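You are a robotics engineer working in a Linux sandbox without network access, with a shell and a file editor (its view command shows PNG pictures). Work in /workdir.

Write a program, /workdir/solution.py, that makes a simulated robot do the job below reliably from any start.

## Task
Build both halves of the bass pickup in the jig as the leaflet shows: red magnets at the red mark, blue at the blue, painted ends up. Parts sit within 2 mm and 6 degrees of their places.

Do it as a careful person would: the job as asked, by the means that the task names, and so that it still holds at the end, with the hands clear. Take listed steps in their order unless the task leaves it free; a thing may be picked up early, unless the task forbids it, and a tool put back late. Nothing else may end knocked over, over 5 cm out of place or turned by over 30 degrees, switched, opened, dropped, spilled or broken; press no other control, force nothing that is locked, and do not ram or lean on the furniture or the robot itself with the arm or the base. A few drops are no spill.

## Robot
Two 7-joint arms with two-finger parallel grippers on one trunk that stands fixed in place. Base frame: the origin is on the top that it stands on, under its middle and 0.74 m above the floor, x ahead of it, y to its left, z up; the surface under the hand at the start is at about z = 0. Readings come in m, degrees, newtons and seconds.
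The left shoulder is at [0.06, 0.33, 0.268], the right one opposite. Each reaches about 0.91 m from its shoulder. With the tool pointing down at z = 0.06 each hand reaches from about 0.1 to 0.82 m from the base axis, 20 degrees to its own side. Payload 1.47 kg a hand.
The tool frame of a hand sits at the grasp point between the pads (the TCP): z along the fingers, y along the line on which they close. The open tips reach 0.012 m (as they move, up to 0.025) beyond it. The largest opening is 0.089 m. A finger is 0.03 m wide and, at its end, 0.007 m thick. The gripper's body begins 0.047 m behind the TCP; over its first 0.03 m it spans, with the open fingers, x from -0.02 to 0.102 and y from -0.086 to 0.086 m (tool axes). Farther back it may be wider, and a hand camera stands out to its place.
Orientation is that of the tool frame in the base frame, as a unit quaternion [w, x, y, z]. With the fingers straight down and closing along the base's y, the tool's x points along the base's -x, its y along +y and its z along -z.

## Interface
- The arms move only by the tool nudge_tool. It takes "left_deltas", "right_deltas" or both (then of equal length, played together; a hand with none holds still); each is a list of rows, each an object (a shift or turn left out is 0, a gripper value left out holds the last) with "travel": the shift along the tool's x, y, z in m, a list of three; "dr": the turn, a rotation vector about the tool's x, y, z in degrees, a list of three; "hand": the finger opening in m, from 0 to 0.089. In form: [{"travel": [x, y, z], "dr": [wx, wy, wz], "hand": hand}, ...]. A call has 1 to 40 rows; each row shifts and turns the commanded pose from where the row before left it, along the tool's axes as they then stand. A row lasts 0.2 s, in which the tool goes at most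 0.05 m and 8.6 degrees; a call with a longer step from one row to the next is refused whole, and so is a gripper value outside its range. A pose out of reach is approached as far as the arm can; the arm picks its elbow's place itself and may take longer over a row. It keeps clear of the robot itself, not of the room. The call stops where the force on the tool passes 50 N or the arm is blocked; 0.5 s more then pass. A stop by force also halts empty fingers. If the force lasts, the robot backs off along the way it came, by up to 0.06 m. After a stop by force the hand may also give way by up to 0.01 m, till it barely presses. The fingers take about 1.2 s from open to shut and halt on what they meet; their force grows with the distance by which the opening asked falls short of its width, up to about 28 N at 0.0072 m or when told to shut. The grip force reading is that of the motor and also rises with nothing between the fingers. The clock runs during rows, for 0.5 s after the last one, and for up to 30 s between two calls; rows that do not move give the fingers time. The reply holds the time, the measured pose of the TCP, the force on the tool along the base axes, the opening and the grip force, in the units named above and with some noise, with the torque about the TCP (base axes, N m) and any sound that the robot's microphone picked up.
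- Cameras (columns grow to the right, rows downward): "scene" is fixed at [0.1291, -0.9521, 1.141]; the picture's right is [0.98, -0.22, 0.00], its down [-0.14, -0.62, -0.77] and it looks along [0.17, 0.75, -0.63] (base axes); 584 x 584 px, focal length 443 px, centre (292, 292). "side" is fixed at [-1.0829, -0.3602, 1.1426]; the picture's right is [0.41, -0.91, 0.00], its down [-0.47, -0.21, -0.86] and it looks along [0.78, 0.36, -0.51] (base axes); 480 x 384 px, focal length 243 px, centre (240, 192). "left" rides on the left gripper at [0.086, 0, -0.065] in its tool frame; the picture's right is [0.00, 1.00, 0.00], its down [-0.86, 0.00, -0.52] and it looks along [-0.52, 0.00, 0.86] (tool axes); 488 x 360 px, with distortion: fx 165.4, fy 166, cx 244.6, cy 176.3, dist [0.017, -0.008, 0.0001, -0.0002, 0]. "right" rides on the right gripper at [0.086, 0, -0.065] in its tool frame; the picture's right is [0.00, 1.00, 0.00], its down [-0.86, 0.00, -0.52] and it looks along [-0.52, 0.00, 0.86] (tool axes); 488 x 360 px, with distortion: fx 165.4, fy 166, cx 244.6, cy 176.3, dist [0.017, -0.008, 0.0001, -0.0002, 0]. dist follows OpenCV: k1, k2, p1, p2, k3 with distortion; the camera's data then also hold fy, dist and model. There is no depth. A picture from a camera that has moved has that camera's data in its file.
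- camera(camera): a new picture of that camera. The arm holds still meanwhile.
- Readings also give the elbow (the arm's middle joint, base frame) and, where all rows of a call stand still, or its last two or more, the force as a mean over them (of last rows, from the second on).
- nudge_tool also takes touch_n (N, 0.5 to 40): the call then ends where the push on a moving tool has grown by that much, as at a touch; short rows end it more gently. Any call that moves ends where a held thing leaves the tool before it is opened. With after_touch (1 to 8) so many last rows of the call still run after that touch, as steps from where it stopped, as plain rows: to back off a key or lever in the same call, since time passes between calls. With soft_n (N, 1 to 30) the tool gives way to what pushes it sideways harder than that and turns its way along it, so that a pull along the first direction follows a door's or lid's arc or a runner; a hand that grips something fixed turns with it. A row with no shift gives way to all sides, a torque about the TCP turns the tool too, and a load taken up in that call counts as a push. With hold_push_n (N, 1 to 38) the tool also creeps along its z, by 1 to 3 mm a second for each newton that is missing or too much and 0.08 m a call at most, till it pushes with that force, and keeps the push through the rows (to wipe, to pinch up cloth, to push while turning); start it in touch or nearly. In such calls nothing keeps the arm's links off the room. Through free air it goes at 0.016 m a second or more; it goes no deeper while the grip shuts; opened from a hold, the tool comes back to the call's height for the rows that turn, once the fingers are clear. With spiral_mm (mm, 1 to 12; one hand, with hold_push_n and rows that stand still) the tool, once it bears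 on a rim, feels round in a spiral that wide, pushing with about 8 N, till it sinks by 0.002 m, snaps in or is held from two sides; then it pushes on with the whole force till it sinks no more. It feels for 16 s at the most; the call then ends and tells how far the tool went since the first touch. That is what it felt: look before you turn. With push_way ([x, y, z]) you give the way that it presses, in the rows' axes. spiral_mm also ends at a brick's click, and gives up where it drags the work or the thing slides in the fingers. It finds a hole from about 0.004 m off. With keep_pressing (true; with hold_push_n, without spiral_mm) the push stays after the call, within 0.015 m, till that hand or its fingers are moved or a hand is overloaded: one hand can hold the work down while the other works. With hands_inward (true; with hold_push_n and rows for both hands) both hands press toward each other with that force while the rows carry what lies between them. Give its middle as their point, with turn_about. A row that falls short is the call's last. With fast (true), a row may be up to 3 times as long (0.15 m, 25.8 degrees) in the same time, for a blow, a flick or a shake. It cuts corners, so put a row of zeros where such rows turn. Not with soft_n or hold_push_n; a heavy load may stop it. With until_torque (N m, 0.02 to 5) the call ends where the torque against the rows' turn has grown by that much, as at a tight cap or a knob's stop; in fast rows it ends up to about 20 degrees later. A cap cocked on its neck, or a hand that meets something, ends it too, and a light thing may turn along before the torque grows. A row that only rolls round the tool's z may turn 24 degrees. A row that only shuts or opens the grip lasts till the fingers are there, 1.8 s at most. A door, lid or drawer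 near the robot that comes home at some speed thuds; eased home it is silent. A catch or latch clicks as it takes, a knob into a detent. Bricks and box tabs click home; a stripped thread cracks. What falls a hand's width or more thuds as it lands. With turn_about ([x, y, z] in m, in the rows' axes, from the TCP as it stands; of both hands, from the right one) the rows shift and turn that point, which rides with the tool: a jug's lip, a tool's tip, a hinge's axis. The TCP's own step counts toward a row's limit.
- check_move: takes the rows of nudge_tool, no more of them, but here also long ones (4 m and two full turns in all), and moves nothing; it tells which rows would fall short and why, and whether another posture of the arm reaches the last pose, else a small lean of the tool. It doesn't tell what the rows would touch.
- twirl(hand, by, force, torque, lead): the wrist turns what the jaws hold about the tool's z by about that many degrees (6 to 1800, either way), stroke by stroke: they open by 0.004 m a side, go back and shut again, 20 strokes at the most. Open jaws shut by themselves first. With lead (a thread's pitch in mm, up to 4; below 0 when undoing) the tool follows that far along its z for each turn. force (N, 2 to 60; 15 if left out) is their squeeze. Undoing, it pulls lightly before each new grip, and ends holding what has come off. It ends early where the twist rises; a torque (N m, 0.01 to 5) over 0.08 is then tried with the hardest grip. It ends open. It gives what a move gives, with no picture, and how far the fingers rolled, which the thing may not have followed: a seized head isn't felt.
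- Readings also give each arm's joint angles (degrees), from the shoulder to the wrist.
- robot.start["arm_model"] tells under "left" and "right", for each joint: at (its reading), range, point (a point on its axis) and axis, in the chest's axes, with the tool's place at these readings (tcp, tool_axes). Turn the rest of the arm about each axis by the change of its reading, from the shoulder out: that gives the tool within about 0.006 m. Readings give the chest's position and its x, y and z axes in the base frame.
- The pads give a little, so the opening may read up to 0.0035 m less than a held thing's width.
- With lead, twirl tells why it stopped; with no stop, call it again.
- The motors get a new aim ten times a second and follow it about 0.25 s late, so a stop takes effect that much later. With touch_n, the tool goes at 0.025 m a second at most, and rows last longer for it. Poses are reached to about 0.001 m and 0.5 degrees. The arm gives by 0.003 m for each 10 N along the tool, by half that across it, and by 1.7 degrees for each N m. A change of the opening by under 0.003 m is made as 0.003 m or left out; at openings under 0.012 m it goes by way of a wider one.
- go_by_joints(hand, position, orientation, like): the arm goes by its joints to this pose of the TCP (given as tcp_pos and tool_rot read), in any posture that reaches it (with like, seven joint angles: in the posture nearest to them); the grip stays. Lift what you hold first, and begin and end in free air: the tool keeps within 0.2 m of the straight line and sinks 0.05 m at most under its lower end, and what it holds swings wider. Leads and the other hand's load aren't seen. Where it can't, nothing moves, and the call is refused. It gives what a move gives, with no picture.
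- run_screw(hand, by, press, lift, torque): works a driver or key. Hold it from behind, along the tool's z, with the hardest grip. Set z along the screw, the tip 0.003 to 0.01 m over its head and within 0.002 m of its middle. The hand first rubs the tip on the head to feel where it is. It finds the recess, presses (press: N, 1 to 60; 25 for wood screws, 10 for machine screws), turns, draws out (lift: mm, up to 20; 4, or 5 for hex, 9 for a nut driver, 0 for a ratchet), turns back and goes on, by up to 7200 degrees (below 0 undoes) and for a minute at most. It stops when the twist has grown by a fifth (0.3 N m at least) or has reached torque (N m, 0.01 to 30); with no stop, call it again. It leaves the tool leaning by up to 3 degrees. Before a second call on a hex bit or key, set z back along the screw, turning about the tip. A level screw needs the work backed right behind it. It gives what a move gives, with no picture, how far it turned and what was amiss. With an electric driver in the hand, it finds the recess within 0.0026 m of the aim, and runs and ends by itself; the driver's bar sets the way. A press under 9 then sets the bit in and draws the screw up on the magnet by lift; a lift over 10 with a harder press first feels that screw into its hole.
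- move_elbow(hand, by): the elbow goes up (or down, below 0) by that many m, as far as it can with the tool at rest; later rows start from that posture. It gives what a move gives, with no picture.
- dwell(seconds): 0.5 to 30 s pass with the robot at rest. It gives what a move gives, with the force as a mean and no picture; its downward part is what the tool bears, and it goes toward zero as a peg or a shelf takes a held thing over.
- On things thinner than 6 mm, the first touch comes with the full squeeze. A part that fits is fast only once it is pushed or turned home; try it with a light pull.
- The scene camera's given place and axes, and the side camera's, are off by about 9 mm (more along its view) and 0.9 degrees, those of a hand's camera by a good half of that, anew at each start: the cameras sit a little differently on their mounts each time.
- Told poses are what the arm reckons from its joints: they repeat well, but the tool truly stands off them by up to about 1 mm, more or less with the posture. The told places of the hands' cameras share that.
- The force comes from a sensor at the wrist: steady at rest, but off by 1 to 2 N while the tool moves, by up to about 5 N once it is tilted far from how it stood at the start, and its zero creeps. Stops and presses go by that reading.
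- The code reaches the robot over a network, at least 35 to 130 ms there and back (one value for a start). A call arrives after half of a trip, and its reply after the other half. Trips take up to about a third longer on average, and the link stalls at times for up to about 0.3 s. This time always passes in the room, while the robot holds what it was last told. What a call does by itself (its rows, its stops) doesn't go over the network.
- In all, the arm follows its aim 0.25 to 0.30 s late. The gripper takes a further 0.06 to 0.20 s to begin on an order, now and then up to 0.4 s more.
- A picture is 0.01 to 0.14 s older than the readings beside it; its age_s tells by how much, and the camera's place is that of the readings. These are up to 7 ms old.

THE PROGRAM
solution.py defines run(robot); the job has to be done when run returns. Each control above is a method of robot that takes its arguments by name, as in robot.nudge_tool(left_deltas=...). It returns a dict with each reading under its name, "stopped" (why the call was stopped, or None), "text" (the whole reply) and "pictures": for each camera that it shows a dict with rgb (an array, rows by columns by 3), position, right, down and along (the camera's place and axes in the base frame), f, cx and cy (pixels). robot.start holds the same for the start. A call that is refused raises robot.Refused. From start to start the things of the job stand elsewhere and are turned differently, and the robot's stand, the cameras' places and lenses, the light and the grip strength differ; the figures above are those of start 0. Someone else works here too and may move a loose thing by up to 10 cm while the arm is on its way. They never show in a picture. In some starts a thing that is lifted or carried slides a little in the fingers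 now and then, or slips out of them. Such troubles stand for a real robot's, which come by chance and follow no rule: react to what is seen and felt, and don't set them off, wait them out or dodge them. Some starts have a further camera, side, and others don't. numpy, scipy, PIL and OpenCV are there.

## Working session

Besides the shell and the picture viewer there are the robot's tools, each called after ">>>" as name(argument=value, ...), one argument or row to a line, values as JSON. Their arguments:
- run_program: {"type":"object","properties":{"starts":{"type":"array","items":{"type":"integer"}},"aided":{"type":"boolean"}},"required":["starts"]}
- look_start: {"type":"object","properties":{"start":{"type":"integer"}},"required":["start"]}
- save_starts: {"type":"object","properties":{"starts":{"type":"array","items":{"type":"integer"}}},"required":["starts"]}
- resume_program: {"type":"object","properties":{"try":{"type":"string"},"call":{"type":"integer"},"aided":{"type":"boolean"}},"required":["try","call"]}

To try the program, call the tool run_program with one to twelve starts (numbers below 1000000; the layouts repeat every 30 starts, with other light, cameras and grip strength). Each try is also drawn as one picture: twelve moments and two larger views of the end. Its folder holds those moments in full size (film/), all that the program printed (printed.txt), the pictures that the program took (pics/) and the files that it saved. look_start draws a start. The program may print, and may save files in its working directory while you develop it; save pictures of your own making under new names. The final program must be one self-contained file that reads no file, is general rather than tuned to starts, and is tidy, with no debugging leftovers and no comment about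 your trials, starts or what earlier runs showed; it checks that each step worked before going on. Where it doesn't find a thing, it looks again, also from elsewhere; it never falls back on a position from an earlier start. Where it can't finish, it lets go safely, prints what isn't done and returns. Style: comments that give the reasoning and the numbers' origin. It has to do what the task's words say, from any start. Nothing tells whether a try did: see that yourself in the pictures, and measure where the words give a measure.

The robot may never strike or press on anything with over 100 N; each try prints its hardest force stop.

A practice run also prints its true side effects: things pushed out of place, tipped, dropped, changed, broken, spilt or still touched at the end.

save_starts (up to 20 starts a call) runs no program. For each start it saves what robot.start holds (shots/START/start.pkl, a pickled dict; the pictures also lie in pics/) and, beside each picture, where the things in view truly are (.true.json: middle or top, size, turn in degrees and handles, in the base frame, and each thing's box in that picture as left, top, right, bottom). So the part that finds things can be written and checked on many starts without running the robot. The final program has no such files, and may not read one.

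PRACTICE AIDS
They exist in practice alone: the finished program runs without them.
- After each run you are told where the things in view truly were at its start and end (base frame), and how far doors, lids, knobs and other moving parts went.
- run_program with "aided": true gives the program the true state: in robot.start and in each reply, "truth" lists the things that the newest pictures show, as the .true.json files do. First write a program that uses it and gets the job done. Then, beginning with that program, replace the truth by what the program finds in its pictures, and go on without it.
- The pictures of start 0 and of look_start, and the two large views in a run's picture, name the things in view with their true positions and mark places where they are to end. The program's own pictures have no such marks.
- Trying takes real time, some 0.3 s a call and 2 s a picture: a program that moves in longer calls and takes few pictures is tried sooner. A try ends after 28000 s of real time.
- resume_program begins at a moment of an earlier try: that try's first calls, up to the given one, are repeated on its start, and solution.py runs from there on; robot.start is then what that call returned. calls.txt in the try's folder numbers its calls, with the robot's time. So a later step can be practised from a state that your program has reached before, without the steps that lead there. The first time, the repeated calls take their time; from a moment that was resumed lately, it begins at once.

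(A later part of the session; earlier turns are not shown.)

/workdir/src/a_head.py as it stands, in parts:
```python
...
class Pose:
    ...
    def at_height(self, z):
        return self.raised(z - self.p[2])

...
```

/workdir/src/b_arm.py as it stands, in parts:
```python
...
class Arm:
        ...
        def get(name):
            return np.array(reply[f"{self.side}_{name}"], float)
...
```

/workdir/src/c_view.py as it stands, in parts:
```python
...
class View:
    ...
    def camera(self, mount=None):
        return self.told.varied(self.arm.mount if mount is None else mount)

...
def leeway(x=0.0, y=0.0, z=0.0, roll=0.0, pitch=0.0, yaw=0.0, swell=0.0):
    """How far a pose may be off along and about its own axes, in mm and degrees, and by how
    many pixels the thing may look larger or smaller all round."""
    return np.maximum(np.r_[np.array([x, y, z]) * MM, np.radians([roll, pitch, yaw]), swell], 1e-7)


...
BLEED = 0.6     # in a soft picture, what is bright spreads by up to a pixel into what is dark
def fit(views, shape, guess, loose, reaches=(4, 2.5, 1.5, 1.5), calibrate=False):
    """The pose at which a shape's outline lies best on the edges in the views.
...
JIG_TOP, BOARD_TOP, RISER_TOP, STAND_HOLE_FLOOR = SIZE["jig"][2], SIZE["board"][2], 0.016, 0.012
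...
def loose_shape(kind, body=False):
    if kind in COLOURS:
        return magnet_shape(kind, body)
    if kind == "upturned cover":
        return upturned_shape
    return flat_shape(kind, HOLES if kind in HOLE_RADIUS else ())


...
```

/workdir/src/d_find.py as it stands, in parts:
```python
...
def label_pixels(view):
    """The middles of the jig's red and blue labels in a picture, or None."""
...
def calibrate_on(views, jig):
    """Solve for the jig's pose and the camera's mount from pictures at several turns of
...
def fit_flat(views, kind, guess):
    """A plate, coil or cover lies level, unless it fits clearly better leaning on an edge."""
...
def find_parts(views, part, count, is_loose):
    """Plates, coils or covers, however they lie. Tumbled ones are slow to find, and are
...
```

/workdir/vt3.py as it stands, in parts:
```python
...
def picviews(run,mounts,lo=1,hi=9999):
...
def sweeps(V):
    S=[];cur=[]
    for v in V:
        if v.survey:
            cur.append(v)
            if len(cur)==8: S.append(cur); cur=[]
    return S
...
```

```bash
cd /workdir && cat vt3.py; echo ------; cat t32.py; echo -----; cat runs/051_start91/pics/100_left.json; echo; cat src/c_view.py
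```

```text
from vt2 import *
import json,glob,os
_ref=logviews('040_start83')
def picviews(run,mounts,lo=1,hi=9999):
    out=[]; arms={}
    for side in('left','right'):
        r=[v for v in _ref if v.arm.side==side][-1]; a=FA(side); a.mount=mounts[side]; a.eye=r.arm.eye; a.C=r.tool.inv()@r.told; arms[side]=a
    for p in sorted(glob.glob(f'runs/{run}/pics/*.json'),key=lambda p:int(os.path.basename(p).split('_')[0])):
        n,side=os.path.basename(p)[:-5].split('_'); n=int(n)
        if not lo<=n<=hi or side not in arms: continue
        d=json.load(open(p)); d['rgb']=cv2.imread(p[:-4]+'png')[...,::-1]; a=arms[side]
        u,_,vt=np.linalg.svd(np.transpose([d[k] for k in('right','down','along')]))
        a.pose=Pose(d['position'],u@vt)@a.C.inv(); a.opening=.089 if a.pose.p[2]>.083 else .038
        v=View(d,a); v.i=n; v.run=run; v.survey=abs(a.pose.p[2]-.16)<.004; out.append(v)
    return out
def sweeps(V):
    S=[];cur=[]
    for v in V:
        if v.survey:
            cur.append(v)
            if len(cur)==8: S.append(cur); cur=[]
    return S
M83={s:[v for v in _ref if v.arm.side==s][-1].arm.mount for s in('left','right')}
------
from vt3 import *
run=sys.argv[1]; V=picviews(run,{'left':np.zeros(6),'right':np.zeros(6)})
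print(' '.join('%d:%.0f'%(v.i,v.tool.p[2]*1e3) for v in V if not v.survey and v.i<int(sys.argv[2])))
-----
{"position": [0.211, 0.1759, 0.1361], "right": [0.9994, -0.0345, 0.0024], "down": [-0.0308, -0.8559, 0.5162], "along": [-0.0158, -0.516, -0.8565], "f": 165.4, "cx": 244.6, "cy": 176.3, "fy": 166.0, "dist": [0.017, -0.008, 0.0001, -0.0002, 0], "model": "radial", "age_s": 0.081}


# --------------------------------------------------------------------------- pictures

class View:
    """One picture of a hand's camera, with the geometry that goes with it."""

    def __init__(self, picture, arm):
        self.arm, self.tool = arm, arm.pose
        self.rgb = picture["rgb"].astype(np.float32)
        self.focal = np.array([picture["f"], picture.get("fy", picture["f"])])
        self.centre = np.array([picture["cx"], picture["cy"]])
        self.dist = np.array(picture.get("dist", np.zeros(5)))
        u, _, vt = np.linalg.svd(np.transpose([picture[k] for k in ("right", "down", "along")]))
        # The picture's own position is rounded to 1 mm; the tool's reading is ten times finer.
        self.told = Pose(self.tool(arm.eye), u @ vt)
        # What blocks the view, as boxes (a frame and two corners): each finger and its knuckle.
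        half, tip = arm.opening / 2, tip_reach(arm.opening)
        self.blinds = [(self.tool, [-0.0158, side * (half + 0.3 * MM), -0.06], [0.0158, side * (half + thick), end])
                       for side in (1, -1) for thick, end in ((0.011, tip + 0.5 * MM), (0.045, tip - 0.036))]

    def past(self, things, margin):
        """The same view, for whatever shows past some things."""
        view = copy.copy(self)
        view.blinds = self.blinds + [(thing.pose, corners(thing.kind).min(0) - margin,
                                      corners(thing.kind).max(0) + margin) for thing in things]
        return view

    def camera(self, mount=None):
        return self.told.varied(self.arm.mount if mount is None else mount)

    def project(self, points, mount=None):
        camera = self.camera(mount)
        local = (np.asarray(points) - camera.p) @ camera.R
        flat = np.clip(local[..., :2] / np.maximum(local[..., 2:], 1e-4), -2.2, 2.2)
        x, y = flat[..., 0], flat[..., 1]
        k1, k2, p1, p2, k3 = self.dist
        r2 = np.minimum(x * x + y * y, 4.0)
        radial = 1 + r2 * (k1 + r2 * (k2 + r2 * k3))
        bent = np.stack([x * radial + 2 * p1 * x * y + p2 * (r2 + 2 * x * x),
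                         y * radial + 2 * p2 * x * y + p1 * (r2 + 2 * y * y)], -1)
        return bent * self.focal + self.centre

    def rays(self, pixels):
        matrix = np.diag([*self.focal, 1.0])
        matrix[:2, 2] = self.centre
        flat = cv2.undistortPoints(np.reshape(pixels, (-1, 1, 2)).astype(float), matrix, self.dist)
        return np.c_[flat[:, 0], np.ones(len(flat))] @ self.camera().R.T

    def on_level(self, pixels, z):
        """Where the pixels' rays meet the level z."""
        origin, rays = self.camera().p, self.rays(pixels)
        return origin + rays * ((z - origin[2]) / np.minimum(rays[:, 2:], -1e-6))

    def sample(self, pixels, image=None):
        image = self.rgb if image is None else image
        grid = np.asarray(pixels, np.float32).reshape(-1, pixels.shape[-2], 2)
        values = cv2.remap(image, grid, None, cv2.INTER_CUBIC, borderMode=cv2.BORDER_REPLICATE)
        return values.reshape(pixels.shape[:-1] + image.shape[2:])

    def sees(self, points):
        """Which points lie in the picture and are not hidden."""
        pixels = self.project(points)
        height, width = self.rgb.shape[:2]
        seen = (pixels.min(-1) > 4) & (pixels[..., 0] < width - 5) & (pixels[..., 1] < height - 75)
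        for frame, *ends in self.blinds:
            eye = frame.inv()(self.camera().p)
            way = frame.inv()(points) - eye
            way[abs(way) < 1e-9] = 1e-9
            a, b = ((corner - eye) / way for corner in ends)
            enter, leave = np.minimum(a, b).max(-1), np.maximum(a, b).min(-1)
            seen &= (enter > leave) | (enter > 1)
        return seen


# --------------------------------------------------------------------------- fitting outlines

# Colour keys: the weights for red, green and blue under which a shape is brighter than
# what lies around it. ANY takes an edge between any two colours.
ANY = np.zeros(3)
BRIGHT = np.ones(3) / np.sqrt(3)
DARK = -BRIGHT
GREEN = unit([-1.0, 0.6, 0.2])
PAINT = {"red": unit([1.0, -1.45, 0.45]), "blue": unit([0.35, -1.35, 1.0])}


def edges(points, tangents, inside, key):
    """Samples of an outline, one to a row: place, direction, a point inside, colour key."""
    points = np.asarray(points, float)
    return np.hstack([np.broadcast_to(part, points.shape) for part in (points, tangents, inside, key)])


def oblong(length, width, key, middle=(0, 0, 0), corner=3 * MM):
    """The straight sides of a level rectangle, sampled every 2.5 mm."""
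    sides = []
    for along, across, span, reach in ((0, 1, length, width), (1, 0, width, length)):
        steps = np.linspace(corner - span / 2, span / 2 - corner, int(span / 0.0025) - 1)
        for sign in (1, -1):
            points = np.outer(steps, np.eye(3)[along]) + np.eye(3)[across] * sign * reach / 2
            sides.append(edges(points + middle, np.eye(3)[along], middle, key))
    return np.vstack(sides)


def arc(middle, radius, key, start=0.0, span=2 * np.pi, count=16, inside=None):
    angle = start + span * (np.arange(count) + 0.5) / count
    cos, sin = np.cos(angle), np.sin(angle)
    return edges(np.c_[cos, sin, 0 * cos] * radius + middle, np.c_[-sin, cos, 0 * cos],
                 middle if inside is None else inside, key)


def find_edges(view, pose, outline, reach, swell):
    """For each visible sample: its place, the edge pixel found within `reach` px across the
    outline (grown by `swell` px), the direction across, and whether there was an edge at all."""
    outline = outline[view.sees(pose(outline[:, :3]))]
    points, keys = outline[:, :3], outline[:, 9:]
    if not len(points):
        return points, np.zeros((0, 2)), np.zeros((0, 2)), np.zeros(0, bool)
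    pixels = view.project(pose(points))
    along = view.project(pose(points + outline[:, 3:6] * 1e-4)) - pixels
    along /= np.maximum(np.linalg.norm(along, axis=1, keepdims=True), 1e-9)
    across = along[:, ::-1] * [1, -1]
    across *= np.sign(((pixels - view.project(pose(outline[:, 6:9]))) * across).sum(1))[:, None]
    pixels = pixels + across * swell
    steps = np.arange(-reach - 1, reach + 1.01, 0.25)
    lines = pixels[:, None] + across[:, None] * steps[:, None]
    profile = sum(view.sample(lines + k * along[:, None]) for k in (-0.7, 0, 0.7)) / 3
    slope = ndimage.gaussian_filter1d(profile, 2.0, axis=1, order=1) * 4
    strength = np.where(keys.any(1)[:, None], -(slope * keys[:, None]).sum(2),
                        np.linalg.norm(slope, axis=2))
    peaks = (strength == ndimage.maximum_filter1d(strength, 3, axis=1)) & (abs(steps) <= reach)
    best = np.clip((strength * peaks * np.exp(-(steps / reach) ** 2)).argmax(1), 1, len(steps) - 2)
    rows = np.arange(len(points))
    a, b, c = (strength[rows, best + k] for k in (-1, 0, 1))
    offset = steps[best] + 0.125 * np.clip((a - c) / np.minimum(a - 2 * b + c, -1e-9), -1, 1)
    found = peaks[rows, best] & (b > 2.5)       # grain alone gives up to 2 levels a pixel
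    return points, pixels + across * offset[:, None], across, found


def leeway(x=0.0, y=0.0, z=0.0, roll=0.0, pitch=0.0, yaw=0.0, swell=0.0):
    """How far a pose may be off along and about its own axes, in mm and degrees, and by how
    many pixels the thing may look larger or smaller all round."""
    return np.maximum(np.r_[np.array([x, y, z]) * MM, np.radians([roll, pitch, yaw]), swell], 1e-7)


MOUNT_LEEWAY = leeway(6, 6, 6, 0.6, 0.6, 0.6)[:6]       # the makers' figures for a hand's camera
BLEED = 0.6     # in a soft picture, what is bright spreads by up to a pixel into what is dark


def fit(views, shape, guess, loose, reaches=(4, 2.5, 1.5, 1.5), calibrate=False):
    """The pose at which a shape's outline lies best on the edges in the views.

    `shape(eye)` gives the outline as seen from a point in its own frame. With `calibrate`
    the camera's mount is solved for, too. The pose gets a `match`: the share of the visible
    outline that lies within 0.8 px of an edge, and `seen`: the share that is visible."""
    arm = views[0].arm
    scale = np.r_[loose, MOUNT_LEEWAY] if calibrate else loose
    state = np.r_[np.zeros(7), arm.mount / MOUNT_LEEWAY] if calibrate else np.zeros(7)

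    def misfit(state, pairs):
        change, swell, mount = np.split(state * scale, [6, 7])
        pose, mount = guess.varied(change), mount if calibrate else None
        return swell + np.concatenate([((view.project(pose(points), mount) - pixels) * across).sum(1)
                                       for view, (points, pixels, across, _) in zip(views, pairs)])

    for reach in reaches:
        pose, swell = guess.varied((state * scale)[:6]), state[6] * scale[6]
        outlines = [shape(pose.inv()(view.camera().p)) for view in views]
        pairs = [find_edges(view, pose, outline, reach, swell) for view, outline in zip(views, outlines)]
        found = np.concatenate([pair[3] for pair in pairs])
        error = misfit(state, pairs)
        slopes = np.transpose([(misfit(state + step * 1e-6 / scale, pairs) - error) * size / 1e-6
                               for step, size in zip(np.eye(len(state)), scale)])
        change = np.zeros(len(state))
        for tolerance in np.geomspace(reach, max(0.35, reach / 5), 5):
            # Stray edges weigh little. Neighbouring samples share their errors, so each
            # counts as good to 0.6 px only, though it scatters by 0.2.
            weight = found / (1 + ((error + slopes @ change) / tolerance) ** 2) / 0.6 ** 2
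            change = -np.linalg.solve(slopes.T @ (slopes * weight[:, None]) + np.eye(len(state)),
                                      slopes.T @ (error * weight) + state)
        state = state + change
        if calibrate:
            arm.mount = state[7:] * MOUNT_LEEWAY
    pose = guess.varied((state * scale)[:6])
    pose.match = np.sum(found & (abs(misfit(state, pairs)) < 0.8)) / max(len(found), 1)
    pose.seen = len(found) / sum(map(len, outlines))
    return pose


# --------------------------------------------------------------------------- the things
# Sizes in m, measured by triangulation. A thing's frame has its origin in the middle of its
# top face (for a magnet: of its painted end), z up and x along its length.

COLOURS = ("red", "blue")
SIZE = {"plate": (0.056, 0.026, 0.002), "coil": (0.056, 0.026, 0.016), "cover": (0.061, 0.031, 0.014),
        "jig": (0.190, 0.130, 0.018), "stand": (0.140, 0.096, 0.018), "board": (0.186, 0.176, 0.008),
        "bracket": (0.012, 0.034, 0.005),
        "red": (0.008, 0.008, 0.020), "blue": (0.008, 0.008, 0.020),
        "coil on edge": (0.056, 0.016, 0.026), "cover on edge": (0.061, 0.014, 0.031),
        "upturned cover": (0.061, 0.031, 0.014)}
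# How a part may come to rest after a fall. Plates and coils are the same either way up.
TUMBLED = {"coil on edge": "coil", "cover on edge": "cover", "upturned cover": "cover"}
COVER_DEPTH = 0.0125
JIG_TOP, BOARD_TOP, RISER_TOP, STAND_HOLE_FLOOR = SIZE["jig"][2], SIZE["board"][2], 0.016, 0.012
BRACKETS = np.array([[x, 0, SIZE["bracket"][2]] for x in (-0.026, 0.026)])    # from a nest's middle
NEST = {"red": np.array([-0.040, 0.022, 0]), "blue": np.array([0.040, -0.022, 0])}
MARK = {"red": np.array([-0.040, 0.051, 0]), "blue": np.array([0.040, -0.051, 0])}
MARK_SIZE = (0.062, 0.014)
HOLES = np.outer([-0.018, -0.006, 0.006, 0.018], [1, 0, 0])
HOLE_RADIUS = {"coil": 0.0041, "cover": 0.0044}
STAND_HOLES = np.array([[x, y, 0] for x in (-0.048, -0.016, 0.016, 0.048) for y in (-0.026, 0.026)])
MAGNET_RADIUS, MAGNET_LENGTH = 0.004, 0.020
BAND = (0.001, 0.0045)      # the paint's full width lies this far below the chamfered end
CAP = -UP * np.mean(BAND)

OUTLINE = {
    "jig": np.vstack([oblong(*MARK_SIZE, PAINT[c], MARK[c] + 0.3 * MM * UP, 1.5 * MM) for c in COLOURS]),
    "plate": oblong(0.0555, 0.0256, ANY),       # its edges are rounded off a little
    "board": oblong(0.182, 0.172, GREEN),       # its felt
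    "upturned cover": oblong(0.061, 0.031, BRIGHT),
    "cover on edge": oblong(0.059, 0.014, BRIGHT),
    "coil on edge": oblong(0.052, 0.0135, ANY, -1.5 * MM * UP),     # the copper between its flanges
    **{kind: oblong(*SIZE[kind][:2], ANY) for kind in ("coil", "cover", "stand")},
}


def flat_shape(kind, holes=()):
    """The outline of a thing's top face, with those of its four holes that are open."""
    outline = np.vstack([OUTLINE[kind], *(arc(hole, HOLE_RADIUS[kind], DARK) for hole in holes)])
    return lambda eye: outline


def upturned_shape(eye):
    """The outline of a cover's rim, and of as much of its holes as shows through it."""
    holes = np.vstack([arc(hole - UP * COVER_DEPTH, HOLE_RADIUS["cover"], ANY) for hole in HOLES])
    at_rim = holes[:, :3] + (eye - holes[:, :3]) * COVER_DEPTH / (eye[2] + COVER_DEPTH)
    shows = (abs(at_rim) < np.divide(SIZE["cover"], 2) - 2 * MM).all(1)
    return np.vstack([OUTLINE["upturned cover"], holes[shows]])


def magnet_shape(colour, body=False):
    """The outline of a magnet's painted end and, with `body`, of its bare steel too."""
    def shape(eye):
        facing = np.arctan2(eye[1], eye[0])
        near, far = facing - np.pi / 2, facing + np.pi / 2
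        key = PAINT[colour]
        parts = [arc(-UP * BAND[0], MAGNET_RADIUS, key, far if eye[2] > 0 else near, np.pi, 10, CAP),
                 arc(-UP * BAND[1], MAGNET_RADIUS, key, near, np.pi, 10, CAP)]
        for side in (near, far):
            rim = np.array([np.cos(side), np.sin(side), 0]) * MAGNET_RADIUS
            parts.append(edges(rim - np.outer(np.linspace(*BAND, 3), UP), UP, CAP, key))
            if body:
                parts.append(edges(rim - np.outer(np.linspace(0.35, 0.9, 8), UP * MAGNET_LENGTH), UP, CAP, ANY))
        if body:
            parts.append(arc(-UP * (MAGNET_LENGTH - BAND[0]), MAGNET_RADIUS, ANY,
                             far if eye[2] < -MAGNET_LENGTH else near, np.pi, 6, CAP))
        return np.vstack(parts)
    return shape


def loose_shape(kind, body=False):
    if kind in COLOURS:
        return magnet_shape(kind, body)
    if kind == "upturned cover":
        return upturned_shape
    return flat_shape(kind, HOLES if kind in HOLE_RADIUS else ())


def convinces(kind, pose):
    """Whether a close-up fit shows the part. Stray edges make up 0.6 of a large outline at the most."""
    return pose.match > (0.5 if kind in COLOURS else 0.65)


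def name_of(part):
    return f"{part} magnet" if part in COLOURS else part


class Thing:
    def __init__(self, kind, pose):
        self.kind, self.pose, self.part = kind, pose, TUMBLED.get(kind, kind)
        self.set_aside = False

    def __str__(self):
        return name_of(self.part)

    @property
    def lies(self):
        """Whether it is a magnet on its side."""
        return bool(self.kind in COLOURS and self.pose.tilt > 45)

    @property
    def upright(self):
        return not self.lies and self.kind not in TUMBLED


def corners(kind):
    return np.array(list(itertools.product((-0.5, 0.5), (-0.5, 0.5), (-1, 0)))) * SIZE[kind]


class Box:
    """The upright box round a thing, squared up with its longest level side."""

    def __init__(self, kind, pose):
        self.axes = about_z(heading(pose.R[:, np.argmax(np.hypot(*pose.R[:2]) * SIZE[kind])]))
        points = pose(corners(kind)) @ self.axes
        self.low, self.high = points.min(0), points.max(0)
        self.bottom, self.top = self.low[2], self.high[2]

    def distance(self, points):
        """How far points lie beside the box, seen from above; below 0 within it."""
        local = (np.atleast_2d(points) @ self.axes)[:, :2]
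        beyond = np.maximum(self.low[:2] - local, local - self.high[:2])
        return np.linalg.norm(beyond.clip(0), axis=1) + beyond.max(1).clip(None, 0)

    def filling(self):
        """Points all over its underside, 4 mm apart at most."""
        x, y = (np.linspace(a, b, int((b - a) / 0.004) + 2) for a, b in zip(self.low[:2], self.high[:2]))
        return np.array(list(itertools.product(x, y, [self.bottom]))) @ self.axes.T
```

```bash
cd /workdir && cat src/d_find.py
```

```text
# --------------------------------------------------------------------------- finding things

def paintedness(rgb, colour):
    """About 0.5 on the paint and below 0.1 on wood, copper, brass and anything grey."""
    r, g, b = np.moveaxis(rgb, -1, 0)
    if colour == "red":
        return (r - g - 1.5 * np.maximum(g - b, 0)) / (r + 15)
    return (b - np.maximum(r, g) / 2 - r / 2) / (b + 15)


def label_pixels(view):
    """The middles of the jig's red and blue labels in a picture, or None."""
    found = {colour: [] for colour in COLOURS}
    # Bluish light tints the brackets beside the blue label, and glare pales both labels.
    for colour, threshold in itertools.product(COLOURS, (0.3, 0.2, 0.4, 0.14)):
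        mask = ndimage.binary_closing(paintedness(view.rgb, colour) > threshold, iterations=2)
        blobs = ndimage.label(mask)[0]
        for index in np.flatnonzero(np.bincount(blobs.ravel()) > 60)[1:]:
            points = view.on_level(np.argwhere(blobs == index)[:, ::-1], JIG_TOP)[:, :2] / MM
            middle, sides, _ = cv2.minAreaRect(points.astype(np.float32))
            # Before the camera is calibrated, sizes may be off by a fifth.
            if np.allclose(sorted(sides, reverse=True), np.divide(MARK_SIZE, MM), rtol=0.2, atol=2):
                found[colour].append(np.r_[np.multiply(middle, MM), JIG_TOP])
    apart = np.linalg.norm(MARK["red"] - MARK["blue"])
    for pair in itertools.product(*found.values()):
        if abs(np.linalg.norm(pair[0] - pair[1]) / apart - 1) < 0.2:
            return view.project(np.array(pair))
    return None


def jig_in(view):
    """The jig's rough pose from one picture, or None."""
    pixels = label_pixels(view)
    if pixels is None:
        return None
    red, blue = view.on_level(pixels, JIG_TOP)
    return Pose((red + blue) / 2, about_z(heading(blue - red) - heading(MARK["blue"])))


def calibrate_on(views, jig):
    """Solve for the jig's pose and the camera's mount from pictures at several turns of
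    the hand: first by the labels' middles, then by their edges."""
    sightings = [(view, label_pixels(view)) for view in views]
    loose = leeway(20, 20, 0, 0, 0, 5)

    def misfit(state):
        marks = jig.varied(state[:6] * loose[:6])(list(MARK.values()))
        return np.concatenate([state, *((view.project(marks, state[6:] * MOUNT_LEEWAY) - pixels).ravel()
                                        for view, pixels in sightings if pixels is not None)])

    state = least_squares(misfit, np.zeros(12), loss="soft_l1", f_scale=2).x
    views[0].arm.mount = state[6:] * MOUNT_LEEWAY
    return fit(views, flat_shape("jig"), jig.varied(state[:6] * loose[:6]), loose,
               (6, 4, 3, 2, 1.5, 1.5), calibrate=True)


def nearest_views(views, point, count=3):
    """The views that see a point from closest by. They are all of one arm, since the two
    arms' readings differ by a millimetre or two."""
    views = sorted(views, key=lambda view: (not view.sees(np.array([point]))[0],
                                            np.linalg.norm(view.told.p - point)))
    return [view for view in views if view.arm is views[0].arm][:count]


def colour_at(views, points):
    """The median colour at some points, in the first of the views that sees half of them."""
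    for view in views:
        seen = view.sees(points)
        if seen.mean() >= 0.5:
            return np.median(view.sample(view.project(points[seen])), axis=0)
    return np.zeros(3)


class EdgeMap:
    """The edges in all views, laid on one level of the bench and sorted by direction.
    What really lies at that level adds up from view to view; the rest is smeared out."""

    CELL, SECTORS = 2 * MM, 8

    def __init__(self, views, z):
        eyes = np.array([view.told.p[:2] for view in views])
        self.z, self.corner = z, eyes.min(0) - 0.2
        x, y = (np.arange(a, b, self.CELL) for a, b in zip(self.corner, eyes.max(0) + 0.2))
        grid = np.stack(np.meshgrid(x, y, [z], indexing="ij"), -1)[:, :, 0]
        total, weights = 0, 1e-3
        for view in views:
            picture = view.sample(view.project(grid))
            dx, dy = (cv2.Sobel(picture, -1, *order) / 8 for order in ((0, 1), (1, 0)))
            slopes = np.array([np.linalg.norm(dx * np.cos(a) + dy * np.sin(a), axis=2)
                               for a in np.arange(self.SECTORS) * np.pi / self.SECTORS])
            slopes = np.maximum(slopes - np.roll(slopes, self.SECTORS // 2, axis=0), 0)
            slopes = ndimage.maximum_filter(slopes, (1, 2, 2))
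            way = view.told.p - grid
            weight = ndimage.binary_erosion(view.sees(grid), iterations=2) * (
                way[..., 2] / np.linalg.norm(way, axis=2)) ** 4      # steep views are the sharp ones
            total, weights = total + slopes / (slopes + 8) * weight, weights + weight
        self.strength = (total / np.maximum(weights, 0.1)).astype(np.float32)

    def oblongs(self, outline, count):
        """The poses at which a rectangle's outline lies best."""
        side = np.round(np.array([heading(np.cross(t, UP) * np.sign(np.cross(t, UP) @ p))
                                  for p, t in zip(outline[:, :3], outline[:, 3:6])])) % 360
        pad = int(np.linalg.norm(outline[:, :2], axis=1).max() / self.CELL) + 2
        padded = np.pad(self.strength, ((0, 0), (pad, pad), (pad, pad)))
        rows, columns = self.strength.shape[1:]
        best, best_yaw = np.zeros((2, rows, columns), np.float32)
        for yaw in np.arange(0, 180, np.degrees(1.2 / pad)):
            sides = []
            for facing in np.unique(side):
                points = outline[side == facing, :3]
                points = points[np.linspace(0, len(points) - 1, 8).astype(int)] @ about_z(yaw).T
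                plane = padded[round((facing + yaw) / 180 * self.SECTORS) % self.SECTORS]
                sides.append(sum(plane[i:i + rows, j:j + columns] for i, j in
                                 np.round(points[:, :2] / self.CELL).astype(int) + pad) / 8)
            score = (sum(sides) / 4 + np.minimum.reduce(sides)) / 2    # all four sides have to show
            best_yaw[score > best] = yaw
            best = np.maximum(best, score)
        peaks = np.argwhere((best == ndimage.maximum_filter(best, 7)) & (best > 0.2))
        poses = []
        for i, j in sorted(peaks, key=lambda peak: -best[tuple(peak)])[:count]:
            poses.append(Pose([*(self.corner + (np.array([i, j]) - 0.5) * self.CELL), self.z], about_z(best_yaw[i, j])))
        return poses


def bench_picture(view, z, cell=MM):
    """The steep part of a view as a map of the level z: its points, colours and what is seen."""
    steps = np.arange(-1, 1, cell / (view.told.p[2] - z)) * (view.told.p[2] - z) * 1.1
    grid = np.stack(np.meshgrid(view.told.p[0] + steps, view.told.p[1] + steps, [z]), -1)[:, :, 0]
    return grid, view.sample(view.project(grid)), view.sees(grid)


def spots(image, radius, threshold):
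    """Indices of the round bright spots in an image: where it curves down in every direction."""
    xx, xy, yy = (ndimage.gaussian_filter(image, 0.6 * radius, order) * (0.6 * radius) ** 2
                  for order in ((2, 0), (1, 1), (0, 2)))
    roundness = -(xx + yy) / 2 - np.hypot((xx - yy) / 2, xy)
    return np.argwhere((roundness == ndimage.maximum_filter(roundness, 5)) & (roundness > threshold))


def hole_rows(view):
    """Rows of four evenly spaced dark holes: the pixels of each row's middle and of its ends."""
    grid, colours, seen = bench_picture(view, 0.02)
    holes = np.array([grid[i, j] for i, j in spots(-np.log(colours.mean(2).clip(0) + 10), 4, 0.04)
                      if seen[i, j]]).reshape(-1, 3)
    rows = []
    for a, b in itertools.combinations(holes, 2):
        if 0.027 < np.linalg.norm(b - a) < 0.045:       # 36 mm, seen at a slant or at another level
            inner = [np.linalg.norm(holes - (a + (b - a) * t), axis=1).min() for t in (1 / 3, 2 / 3)]
            if max(inner) < 2 * MM:
                rows.append(view.project(np.array([(a + b) / 2, a, b])))
    return rows


def paint_spots(view, colour, jig):
    """The pixels of lone spots of paint as large as a magnet's end. The lettering breaks
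    the jig's label up into such spots, so the label is left out."""
    grid, colours, seen = bench_picture(view, JIG_TOP)
    seen &= (abs(jig.inv()(grid) - MARK[colour])[..., :2] > np.divide(MARK_SIZE, 2) + 2 * MM).any(-1)
    paint = paintedness(colours.clip(0), colour)
    ring = np.round(arc(0 * UP, 9, ANY)[:, :2]).astype(int)
    found = []
    for i, j in spots(np.maximum(paint, -0.1), 4, 0.03):
        around = paint[tuple(np.clip(ring + [i, j], 0, len(paint) - 1).T)]
        # A quarter of the ring round it may touch the paint of its neighbours.
        if seen[i, j] and paint[i, j] > 0.12 and np.sort(around)[-5] < 0.5 * paint[i, j]:
            found.append(view.project(grid[i, j])[None])
    return found


def triangulate(views, sightings):
    """Points on the bench that two or more views agree on. `sightings` holds for each view a
    list of pixel arrays, whose first pixel counts. Yields each point and who saw it."""
    rays = [(view, pixels, view.camera().p, unit(view.rays(pixels[0])[0]))
            for view, seen in zip(views, sightings) for pixels in seen]
    squashes = [np.eye(3) - np.outer(ray[3], ray[3]) for ray in rays]

    def meet(group):
        point = np.linalg.solve(sum(squashes[i] for i in group),
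                                sum(squashes[i] @ rays[i][2] for i in group))
        return point, max(np.linalg.norm(squashes[i] @ (point - rays[i][2])) for i in group)

    groups = []
    for pair in itertools.combinations(range(len(rays)), 2):
        a, b = (rays[i] for i in pair)
        if a[0] is not b[0] and a[3] @ b[3] < 0.97:      # rays under 14 degrees apart tell no height
            point, miss = meet(pair)
            if miss < 1.5 * MM and -0.003 < point[2] < 0.057:
                group = [i for i, ray in enumerate(rays)
                         if np.linalg.norm(squashes[i] @ (point - ray[2])) < 3 * MM]
                groups.append((-len({rays[i][0] for i in group}), miss, group))
    taken = set()
    for _, _, group in sorted(groups):
        if taken.isdisjoint(group):
            taken.update(group)
            yield meet(group)[0], [rays[i][:2] for i in group]


def best_fit(views, shape, guesses, loose):
    """The best of the fits from several first guesses; a nearly perfect one ends the search."""
    poses = []
    for guess in guesses:
        poses.append(fit(views, shape, guess, loose))
        if poses[-1].match > 0.93:
            break
    return max(poses, key=lambda pose: pose.match)


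def around(pose, spread=3 * MM):
    """First guesses that together catch a thing within 5 mm of a pose."""
    return [pose.shifted([x * spread, y * spread, 0]) for x in (0, -1, 1) for y in (0, -1, 1)]


def fit_flat(views, kind, guess):
    """A plate, coil or cover lies level, unless it fits clearly better leaning on an edge."""
    shape, level = loose_shape(kind), guess.levelled()
    pose = best_fit(views, shape, around(level), leeway(3, 3, 2, 0, 0, 4))
    if pose.match > 0.93:
        return pose
    wide = SIZE[kind][1] > SIZE[kind][2]        # on its edge, a part would sooner tip over than lean sideways
    leans = [level.varied(np.radians([0, 0, 0, *lean, 0])) for lean in [(18, 0), (-18, 0)] * wide + [(0, 12), (0, -12)]]
    leaning = best_fit(views, shape, [guess, *leans], leeway(2, 2, 2, 12 * wide, 12, 4))
    return leaning if leaning.match > pose.match + 0.1 else pose


def distinct(things, apart, least):
    """Of things found twice, the better match counts."""
    kept = []
    for thing in sorted(things, key=lambda thing: -thing.pose.match):
        if thing.pose.match > least and all(np.hypot(*(thing.pose.p - other.pose.p)[:2]) > apart for other in kept):
            kept.append(thing)
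    return kept


def brass(r, g, b):
    return (b < 0.5 * g) & (g > 0.66 * r)


def copper(r, g, b):
    return (b < 0.6 * g) & (g < 0.66 * r)


def cream(r, g, b):
    """Less yellow than the wood, and tinted neither like the jig nor like its labels."""
    return 0.72 * g < b < 1.03 * g and 0.85 * g < r < 1.15 * g


MATERIAL = {"plate": brass, "coil": copper, "cover": cream}


def kind_by_colour(view, pose):
    """What a top face is made of. A highlight may whiten much of a plate's brass; a coil is
    much darker than the bench, a cover brighter."""
    points = pose([[x, y, 0] for x in np.linspace(-0.024, 0.024, 9) for y in (-0.008, 0.008)])
    if np.mean(brass(*view.sample(view.project(points)).T) & view.sees(points)) > 0.3:
        return "plate"
    return "cover" if colour_at([view], points).mean() > 0.8 * np.median(view.rgb) else "coil"


def find_holed(views, kind):
    """Upright coils or covers."""
    things = []
    for middle, seers in triangulate(views, [hole_rows(view) for view in views]):
        view, pixels = min(seers, key=lambda seer: np.linalg.norm(seer[0].told.p - middle))
        a, b = view.on_level(pixels[1:], middle[2])
        guess = Pose(middle, about_z(heading(b - a)))
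        if kind_by_colour(view, guess) == kind:
            things.append(Thing(kind, fit_flat(nearest_views(views, middle), kind, guess)))
    return things


def find_faces(views, kind):
    """Parts that show no holes on top, by their outline and colour. They may lie on the bench,
    on the board, on the jig (where the plates' risers end, too) or on another part."""
    things = []
    for floor in (0, 0.009, 0.017, 0.026):
        for guess in EdgeMap(views, floor + SIZE[kind][2]).oblongs(OUTLINE[kind], 20):
            thing, close = Thing(kind, guess), nearest_views(views, guess.p)
            face = guess(np.array([[x, y, 0] for x in (-0.35, -0.1, 0.1, 0.35) for y in (-0.2, 0, 0.2)]) * SIZE[kind])
            # A highlight may whiten the face in one view, but not in all.
            if any(MATERIAL[thing.part](*colour_at([view], face)) for view in close):
                thing.pose = fit_flat(close, kind, guess)
                if kind == "plate" or (thing.pose.match > 0.72 and thing.pose.seen > 0.8):
                    things.append(thing)
                if "on edge" in kind:       # the side of an upright part can pass for so plain a strip
                    thing.pose.match *= 0.8
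    return things


def find_parts(views, part, count, is_loose):
    """Plates, coils or covers, however they lie. Tumbled ones are slow to find, and are
    looked for only if fewer than `count` upright ones are plain to see."""
    def counts(thing):      # the holes in an upturned cover's floor make it an upright one sunk into the bench
        return is_loose(thing) and thing.pose.p[2] > SIZE[thing.kind][2] - 3 * MM

    things = find_faces(views, part) if part == "plate" else find_holed(views, part)
    things = distinct(filter(counts, things), 0.02, 0.45)
    if sum(thing.pose.match > 0.88 for thing in things) < count:
        things += [thing for kind in TUMBLED if TUMBLED[kind] == part for thing in find_faces(views, kind)]
    return distinct(filter(counts, things), 0.02, 0.45)


def find_stand(views):
    """The magnets' stand: an oblong of its size that is browner and darker than the bench."""
    for guess in EdgeMap(views, SIZE["stand"][2]).oblongs(OUTLINE["stand"], 6):
        close = nearest_views(views, guess.p)
        r, g, b = colour_at(close, guess(STAND_HOLES * [1, 0.3, 1]))
        if r > 1.1 * g and g > b and g < 0.85 * colour_at(close, guess(OUTLINE["stand"][:, :3] * 1.25))[1]:
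            pose = fit(close, flat_shape("stand"), guess, leeway(3, 3, 2, 0, 0, 3))
            if pose.match > 0.5:
                return pose.at_height(SIZE["stand"][2])
    return None


def find_board(views):
    """The board that the parts are laid out on: the largest green patch, if it has its size."""
    patches = []
    for view in views:
        grid, colours, seen = bench_picture(view, BOARD_TOP, 2 * MM)
        r, g, b = np.moveaxis(colours, -1, 0)
        blobs = ndimage.label(ndimage.binary_opening(seen & (g > 1.15 * r) & (g > b)))[0]
        patches.append(grid[blobs == np.bincount(blobs.ravel(), minlength=2)[1:].argmax() + 1][:, :2])
    middle, _, yaw = cv2.minAreaRect(max(patches, key=len).astype(np.float32))
    guesses = [Pose([*middle, BOARD_TOP], about_z(yaw + quarter)) for quarter in (0, 90)]
    pose = best_fit(nearest_views(views, guesses[0].p), flat_shape("board"), guesses, leeway(4, 4, 0.5, 0, 0, 3))
    return pose.at_height(BOARD_TOP) if pose.match > 0.6 else None


def lying(cap, direction):
    """A magnet that lies with its paint at `cap`, pointing along a heading; its x points up."""
    axes = about_z(direction) @ about_y(90) @ about_z(180)
    return Pose(cap - axes @ CAP, axes)


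def fit_lying(views, colour, cap):
    """The steel lies where a stripe beside the paint differs from both of its sides."""
    stripe = np.array([[[0, y, -d] for d in np.linspace(0.008, 0.018, 6)] for y in (0, 0.0062, -0.0062)])

    def contrast(pose):
        middle, left, right = np.concatenate([view.sample(view.project(pose(stripe))) for view in views], 1)
        return np.minimum(*(np.linalg.norm(middle - side, axis=1) for side in (left, right))).mean()

    guess = max((lying(cap, direction) for direction in range(0, 360, 6)), key=contrast)
    return fit(views, magnet_shape(colour, True), guess, leeway(0, 1.5, 1.5, 6, swell=BLEED), (2.5, 1.5, 1.5))


def find_magnets(views, colour, jig, floor_under):
    """A survey's heights are good to 3 mm. That tells a magnet that stands (paint 17 mm above
    its floor) from one that lies (4 mm) and from those printed on the leaflet."""
    things = []
    for cap, seers in triangulate(views, [paint_spots(view, colour, jig) for view in views]):
        close = nearest_views([view for view, _ in seers], cap)
        pose = fit(close, magnet_shape(colour), Pose(cap - CAP), leeway(2, 2, 2, swell=BLEED), (2, 1.5, 1.5))
        floor = floor_under(pose.p)
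        height = pose(CAP)[2] - floor
        if -0.003 < height < 0.011:
            things.append(Thing(colour, fit_lying(close, colour, np.r_[cap[:2], floor + MAGNET_RADIUS])))
        elif 0.011 <= height < 0.023:
            match, pose = pose.match, pose.at_height(floor + MAGNET_LENGTH)
            pose.match = match
            things.append(Thing(colour, pose))
    return distinct(things, 0.005, 0.35)
```

```bash
cd /workdir && cat vt2.py | head -40; cat > t50.py <<'E'
from vt3 import *
def calibrated(run):
    V=picviews(run,{'left':np.zeros(6),'right':np.zeros(6)})
    S=sweeps(V)[0]
    jig=[g for g in map(jig_in,S) if g][0].at_height(JIG_TOP)
    rest=[v for v in V if not v.survey][:6]
    for k in (0,3):
        arm=rest[k].arm
        views=[v for v in S if v.arm is arm and label_pixels(v) is not None]+rest[k:k+3]
        jig=calibrate_on(views,jig)
        print(arm.side,'mount',(arm.mount[:3]*1e3).round(1),np.degrees(arm.mount[3:]).round(2),'jig',jig.p.round(4),round(jig.match,2))
    return V,jig
def show(p): return 'p %s yaw %.1f tilt %.1f (roll %.1f pitch %.1f) match %.2f seen %.2f'%((p.p*1e3).round(1),p.yaw,p.tilt,np.degrees(p.R[2,1]),np.degrees(p.R[2,0]),p.match,getattr(p,'seen',0))
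if __name__=='__main__':
    V,jig=calibrated('051_start91')
    SW=sweeps(V); by={v.i:v for v in V}
    for S,n in zip(SW[:5],(100,153,203,278,333)):
        th=find_parts(S,'plate',2,lambda t:True)
        for t in th[:2]: print(' survey',show(t.pose))
        v=by[n]; print('pic',n,v.arm.side,'tool',(v.tool.p*1e3).round(1),'tilt',round(np.degrees(np.arccos(-v.tool.R[2,2])),1))
        t=min(th,key=lambda t:np.linalg.norm(t.pose.p[:2]-v.tool.p[:2]))
        p=fit_flat([v],'plate',t.pose); print('   close',show(p))
        for top in (.002,.010,.018):
            if abs(p.p[2]-top)<.0035: print('   snapped',show(fit([v],loose_shape('plate'),p.at_height(top),leeway(3,3,.5,0,0,4,BLEED))))
E
python3 t50.py
```

```text
from vt import *
import sys,time
G=load(['a_head','b_arm','c_view','d_find','e_plan','f_job']); globals().update(G)
def ps(P): return '%s yaw %.1f tilt %.1f'%((P.p*1000).round(1).tolist(),P.yaw,P.tilt)+(' m %.2f s %.2f'%(P.match,getattr(P,'seen',-1)) if hasattr(P,'match') else '')
def logviews(run):
    out=[]
    for i,(tag,side,rep,o) in enumerate(pickle.load(open(f'runs/{run}/log.pkl','rb'))):
        a=FA(side); st=o['state']; a.mount=st['mount']; a.eye=st['eye']; Arm.read(a,rep)
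        v=View(o['pictures'][side],a); v.tag=tag; v.truth=o.get('truth'); v.st=st; v.i=i; v.run=run
        v.jig=st['jig'] and Pose(*st['jig']); v.kind=st['load'] and st['load'][0]; v.held=st['load'] and Pose(*st['load'][1:])
        v.coils={k:Pose(*c) for k,c in st['coils'].items()}
        out.append(v)
    return out
def crop(v,point,r=30,k=6,items=(),gain=1):
    u=v.project(np.array(point)).round().astype(int); u=np.clip(u,r,[488-r,360-r])
    im=draw(v,items,k,(u[0]-r,u[1]-r,u[0]+r,u[1]+r),gain)
    cv2.putText(im,'%s#%d'%(v.run[3:],v.i),(3,14),0,.45,(0,255,255),1); return im
def grid(ims,name,n=4,size=320):
    ims=[cv2.resize(i,(size,size)) for i in ims]
    while len(ims)%n: ims.append(np.zeros_like(ims[0]))
    cv2.imwrite(f'v/{name}.png',np.vstack([np.hstack(ims[i:i+n]) for i in range(0,len(ims),n)]))
right mount [ 0.  -5.8  7. ] [ 0.37  0.59 -0.16] jig [ 0.221 -0.093  0.018] 1.0
left mount [-0.5 -2.1 -5.7] [-0.33  0.17 -0.39] jig [ 0.22  -0.093  0.018] 0.99
 survey p [208.   90.   17.6] yaw 87.8 tilt 0.0 (roll 0.0 pitch -0.0) match 1.00 seen 1.00
 survey p [208.3 179.9  17.9] yaw 92.7 tilt 0.0 (roll 0.0 pitch 0.0) match 1.00 seen 1.00
pic 100 left tool [208.5  89.2  71. ] tilt 0.3
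   close p [208.   90.8  19. ] yaw 88.1 tilt 0.0 (roll -0.0 pitch -0.0) match 0.98 seen 1.00
   snapped p [208.   90.2  18.1] yaw 88.1 tilt 0.0 (roll -0.0 pitch -0.0) match 0.98 seen 1.00
 survey p [208.2 179.7  18. ] yaw 92.9 tilt 0.0 (roll 0.0 pitch -0.0) match 1.00 seen 1.00
 survey p [197.5  90.5  17.3] yaw 87.3 tilt 0.0 (roll -0.0 pitch -0.0) match 0.97 seen 1.00
pic 153 right tool [207.7 180.2  72.1] tilt 0.2
   close p [208.8 181.1  19.6] yaw 93.1 tilt 0.0 (roll 0.0 pitch -0.0) match 1.00 seen 1.00
   snapped p [208.9 180.   18.2] yaw 93.1 tilt 0.0 (roll 0.0 pitch -0.0) match 1.00 seen 1.00
 survey p [181.8 179.5  10.1] yaw 89.7 tilt 0.0 (roll 0.0 pitch -0.0) match 0.96 seen 0.74
 survey p [197.8  90.8  17.8] yaw 87.1 tilt 0.0 (roll 0.0 pitch -0.0) match 0.95 seen 0.97
pic 203 left tool [196.9  90.9  72.5] tilt 0.2
   close p [197.7  90.8  18.8] yaw 86.6 tilt 0.0 (roll 0.0 pitch 0.0) match 1.00 seen 1.00
   snapped p [197.7  91.3  18.2] yaw 86.6 tilt 0.0 (roll 0.0 pitch 0.0) match 1.00 seen 1.00
 survey p [201.1 -51.6  20.1] yaw 143.9 tilt 0.0 (roll -0.0 pitch 0.0) match 0.94 seen 0.67
 survey p [181.  179.7  10.1] yaw 89.8 tilt 0.0 (roll 0.0 pitch -0.0) match 0.86 seen 1.00
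pic 278 right tool [230.7 -45.3  85. ] tilt 0.3
   close p [200.6 -51.9  21.4] yaw 143.9 tilt 0.0 (roll -0.0 pitch 0.0) match 0.97 seen 1.00
   snapped p [201.9 -51.5  18.3] yaw 144.0 tilt 0.0 (roll -0.0 pitch -0.0) match 0.93 seen 1.00
 survey p [201.4 -51.7  20.1] yaw 144.2 tilt 0.0 (roll 0.0 pitch 0.0) match 0.96 seen 0.76
 survey p [180.7 180.1   9.7] yaw 89.7 tilt 0.0 (roll 0.0 pitch 0.0) match 0.93 seen 1.00
pic 333 left tool [229.9 -44.1  84.6] tilt 0.1
   close p [199.9 -51.5  20.9] yaw 143.7 tilt 0.0 (roll -0.0 pitch 0.0) match 0.97 seen 1.00
   snapped p [201.  -51.1  18.2] yaw 143.4 tilt 0.0 (roll -0.0 pitch -0.0) match 0.95 seen 1.00
```

```bash
cd /workdir && sed -n '/^class Arm/,$p' src/b_arm.py; sed -n '1,/^class Arm/p' src/b_arm.py | grep -n -A8 "def tip_reach"; cat > solution.py <<'E'
def run(robot):
    s = robot.start
    print(s["text"]); print(s.get("truth"))
    robot.camera(camera="left")
    for w in (0.032, 0.028, 0.024, 0.020, 0.010):
        r = robot.nudge_tool(left_deltas=[{"hand": w}])
        print(w, r["left_tcp_pos"], r["left_contact_force"], r["left_gripper_width"], r["left_finger_force"])
        robot.camera(camera="left")
E
```

```text
class Arm:
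    def __init__(self, robot, side):
        start = robot.start
        self.robot, self.side = robot, side
        chest = Pose(start["chest position"], np.transpose(start["chest axes"]))
        self.linkage = Linkage(start["arm_model"][side], chest)
        self.column = self.linkage.points[0, :2]
        self.outward = np.sign(self.column[1])
        self.read(start)
        self.aim = self.pose        # rows count from the commanded pose, not the measured one
        self.eye = self.pose.inv()(start["pictures"][side]["position"])
        self.mount = np.zeros(6)    # how the camera sits off its told place, in its own axes
        self.calibrated = False

    def read(self, reply):
        def get(name):
            return np.array(reply[f"{self.side}_{name}"], float)
        self.pose = Pose(get("tcp_pos"), Rotation.from_quat(np.roll(get("tool_rot"), -1)).as_matrix())
        self.force, self.joints = get("contact_force"), get("joint angles")
        self.opening, self.reply = float(get("gripper_width")), reply

    def look(self):
        return View(self.robot.camera(camera=self.side)["pictures"][self.side], self)

    def send(self, rows, **options):
        """Play some rows. Returns why they were stopped early, if they were."""
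        try:
            self.read(self.robot.nudge_tool(**{f"{self.side}_deltas": rows}, **options))
        except self.robot.Refused as refusal:
            raise OutOfReach(f"the {self.side} arm refused a move: {refusal}") from None
        return self.outcome(expect_touch=bool(options))

    def outcome(self, expect_touch=False):
        stopped = self.reply["stopped"] or ""
        if "left the tool" in stopped:
            trouble = Slip(f"a part has slipped out of the {self.side} hand")
        elif stopped and not expect_touch:
            trouble = Jolt(f"the {self.side} arm was {stopped.split(';')[0]}")
        elif "out of reach" in self.reply["text"]:
            trouble = OutOfReach(f"the {self.side} arm fell short")
        else:
            return stopped
        self.aim = self.pose
        raise trouble

    def move(self, *poses, step=0.04, hand=None, **guard):
        """Straight lines through free air; with `touch_n`, through air that ought to be free."""
        rows = rows_through(self.aim, poses, step, 8.4)
        if hand is not None:
            rows[0]["hand"] = float(hand)
        for first in range(0, len(rows), 40):
            if self.send(rows[first:first + 40], **guard):
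                self.aim = self.pose
                raise Setback(f"the {self.side} hand met something on its way")
        # The tool ends a steady half millimetre off its aim, give or take as much at random.
        # Taking over a part of each miss cancels the one without chasing the other.
        miss = poses[-1].inv() @ self.pose
        share = 0.4 if np.linalg.norm(miss.p) < 2 * MM else 0.8
        self.aim = poses[-1].varied(np.r_[miss.p, turn_vector(miss.R)] * share)

    def settle(self, goal):
        """Come down onto a pose, and again from a little higher if that left the tool beside it."""
        self.move(goal, step=4 * MM, touch_n=10)
        for _ in range(3):
            if np.linalg.norm((self.pose.p - goal.p)[:2]) > 0.35 * MM:
                self.move(goal.raised(2 * MM), goal, touch_n=10)

    def feel(self, pose, newtons, step=2 * MM, slow=1.0):
        """Go straight toward a pose until something pushes back. A stop acts a row late, so
        the last stretch (`slow`), where a touch is due, goes in short steps."""
        start = self.aim
        way = unit(pose.p - start.p)
        near = pose.shifted(-way * slow) if np.linalg.norm(pose.p - start.p) > slow else start
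        rows = rows_through(start, [near], 5 * MM, 4) if near is not start else []
        rows += rows_through(near, [pose], step, 4)
        touched = any(self.send(rows[first:first + 40], touch_n=newtons) for first in range(0, len(rows), 40))
        # After a touch the commanded pose stays on the line, as far along as the tool got.
        self.aim = Pose(start.p + way * ((self.pose.p - start.p) @ way), pose.R) if touched else pose
        return touched

    @staticmethod
    def insist(action):
        """Finger tips that graze something while they squeeze can chatter enough to stop a
        call. What drives them no deeper is simply done again."""
        for _ in range(3):
            with contextlib.suppress(Jolt):
                return action()
        return action()

    def grip(self, opening):
        self.insist(lambda: self.send([{"hand": float(opening)}]))

    def lift(self, z):
        """Straight up to a height, slowly."""
        goal = self.aim.at_height(z)
        self.insist(lambda: self.move(goal, step=0.01))

    def reaches(self, poses):
        rows = rows_through(self.aim, poses, 0.3, 60)
        return "every row is in reach" in self.robot.check_move(**{f"{self.side}_deltas": rows})["text"]

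    def first_in_reach(self, poses):
        return next((pose for pose in poses[:-1] if self.reaches([pose])), poses[-1])

    def look_twice(self):
        """Pictures from here and from 50 mm aside. One alone can't tell a tilt of 3 degrees from none."""
        first = self.look()
        self.move(self.first_in_reach([self.aim @ Pose([0, aside, 0]) for aside in (0.05, -0.05)]))
        return [first, self.look()]

    def rise(self):
        """Up to travelling height; slanting toward the bench's middle if a shoulder is in the way."""
        if self.aim.p[2] < TRAVEL_Z - 0.005:
            inward = unit([0.35, 0, 0] - self.aim.at_height(0).p)
            self.move(self.first_in_reach([overhead(self.aim).shifted(inward * by) for by in (0, 0.03, 0.06)]))

    def bearing(self, pose):
        """The direction in which the wrist stands from the arm's column."""
        return heading(pose.backed(WRIST).p[:2] - self.column)

    def roll(self, pose):
        """The last joint's angle with the fingers down and the elbow up. Its two ends lie
        where the camera faces the column."""
        return wrap(heading(pose.R[:, 1] - np.cross(UP, pose.R[:, 0])) + 90 - self.bearing(pose))

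    def posture(self, pose):
        """The joint angles at a pose with the elbow straight up, or None if the wrist would
        be near the end of its roll, or so nearly straight that it flips over."""
        # The left arm's first and last joint count the other way round.
        guess = np.array([-self.outward * self.bearing(pose), 0, 0, 130, 0, 50, self.outward * self.roll(pose)])
        joints = self.linkage.solve(pose, guess)
        return None if joints is None or abs(joints[6]) > ROLL_LIMIT or joints[5] < 10 else joints

    def can_descend_to(self, pose):
        low, high = self.posture(pose), self.posture(overhead(pose))
        return low is not None and high is not None and abs(low[6] - high[6]) < 90

    def swing(self, pose, joints, may_split=True):
        """A long arc may stray further from the straight line than the robot allows; its halves do not."""
        orientation = np.roll(Rotation.from_matrix(pose.R).as_quat(), 1)
        try:
            self.read(self.robot.go_by_joints(hand=self.side, position=pose.p.tolist(),
                                              orientation=orientation.tolist(), like=joints.tolist()))
        except self.robot.Refused:
            if not may_split:
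                raise OutOfReach(f"the {self.side} arm finds no way to {pose.p.round(3)}") from None
            halfway = (self.joints + joints) / 2
            self.swing(self.linkage.forward(halfway)[0], halfway, False)
            self.swing(pose, joints, False)
        self.outcome()
        self.aim = pose

    def go(self, goal, then=(), hand=None):
        """Travel to a pose from which the poses `then` are in reach: straight up, across by
        the joints, straight down. On long rows the elbow would wander until a joint jams."""
        if np.linalg.norm(goal.p[:2] - self.aim.p[:2]) > 0.03 or angle_between(self.aim, goal) > 20:
            joints = self.posture(overhead(goal))
            if joints is None:
                raise OutOfReach(f"the {self.side} arm has no posture for {goal.p.round(3)}")
            self.rise()
            for stop in self.linkage.stops_between(self.joints, joints):
                self.swing(self.linkage.forward(stop)[0], stop)
            self.swing(overhead(goal), joints)
        if not self.reaches([goal, *then]):
            raise OutOfReach(f"the {self.side} arm cannot reach {goal.p.round(3)}")
        self.move(goal, hand=hand)
11:def tip_reach(opening):
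12-    """How far the finger tips stand beyond the TCP. The fingers swing on 55 mm links, which
13-    stand straight at an opening of 17 mm: 12 mm when wide open, 25 mm at the most."""
14-    return 0.0253 - 0.055 + np.sqrt(0.055 ** 2 - ((opening - 0.017) / 2) ** 2)
15-
16-
17-def overhead(pose):
18-    return pose.at_height(max(pose.p[2], TRAVEL_Z))
19-
```

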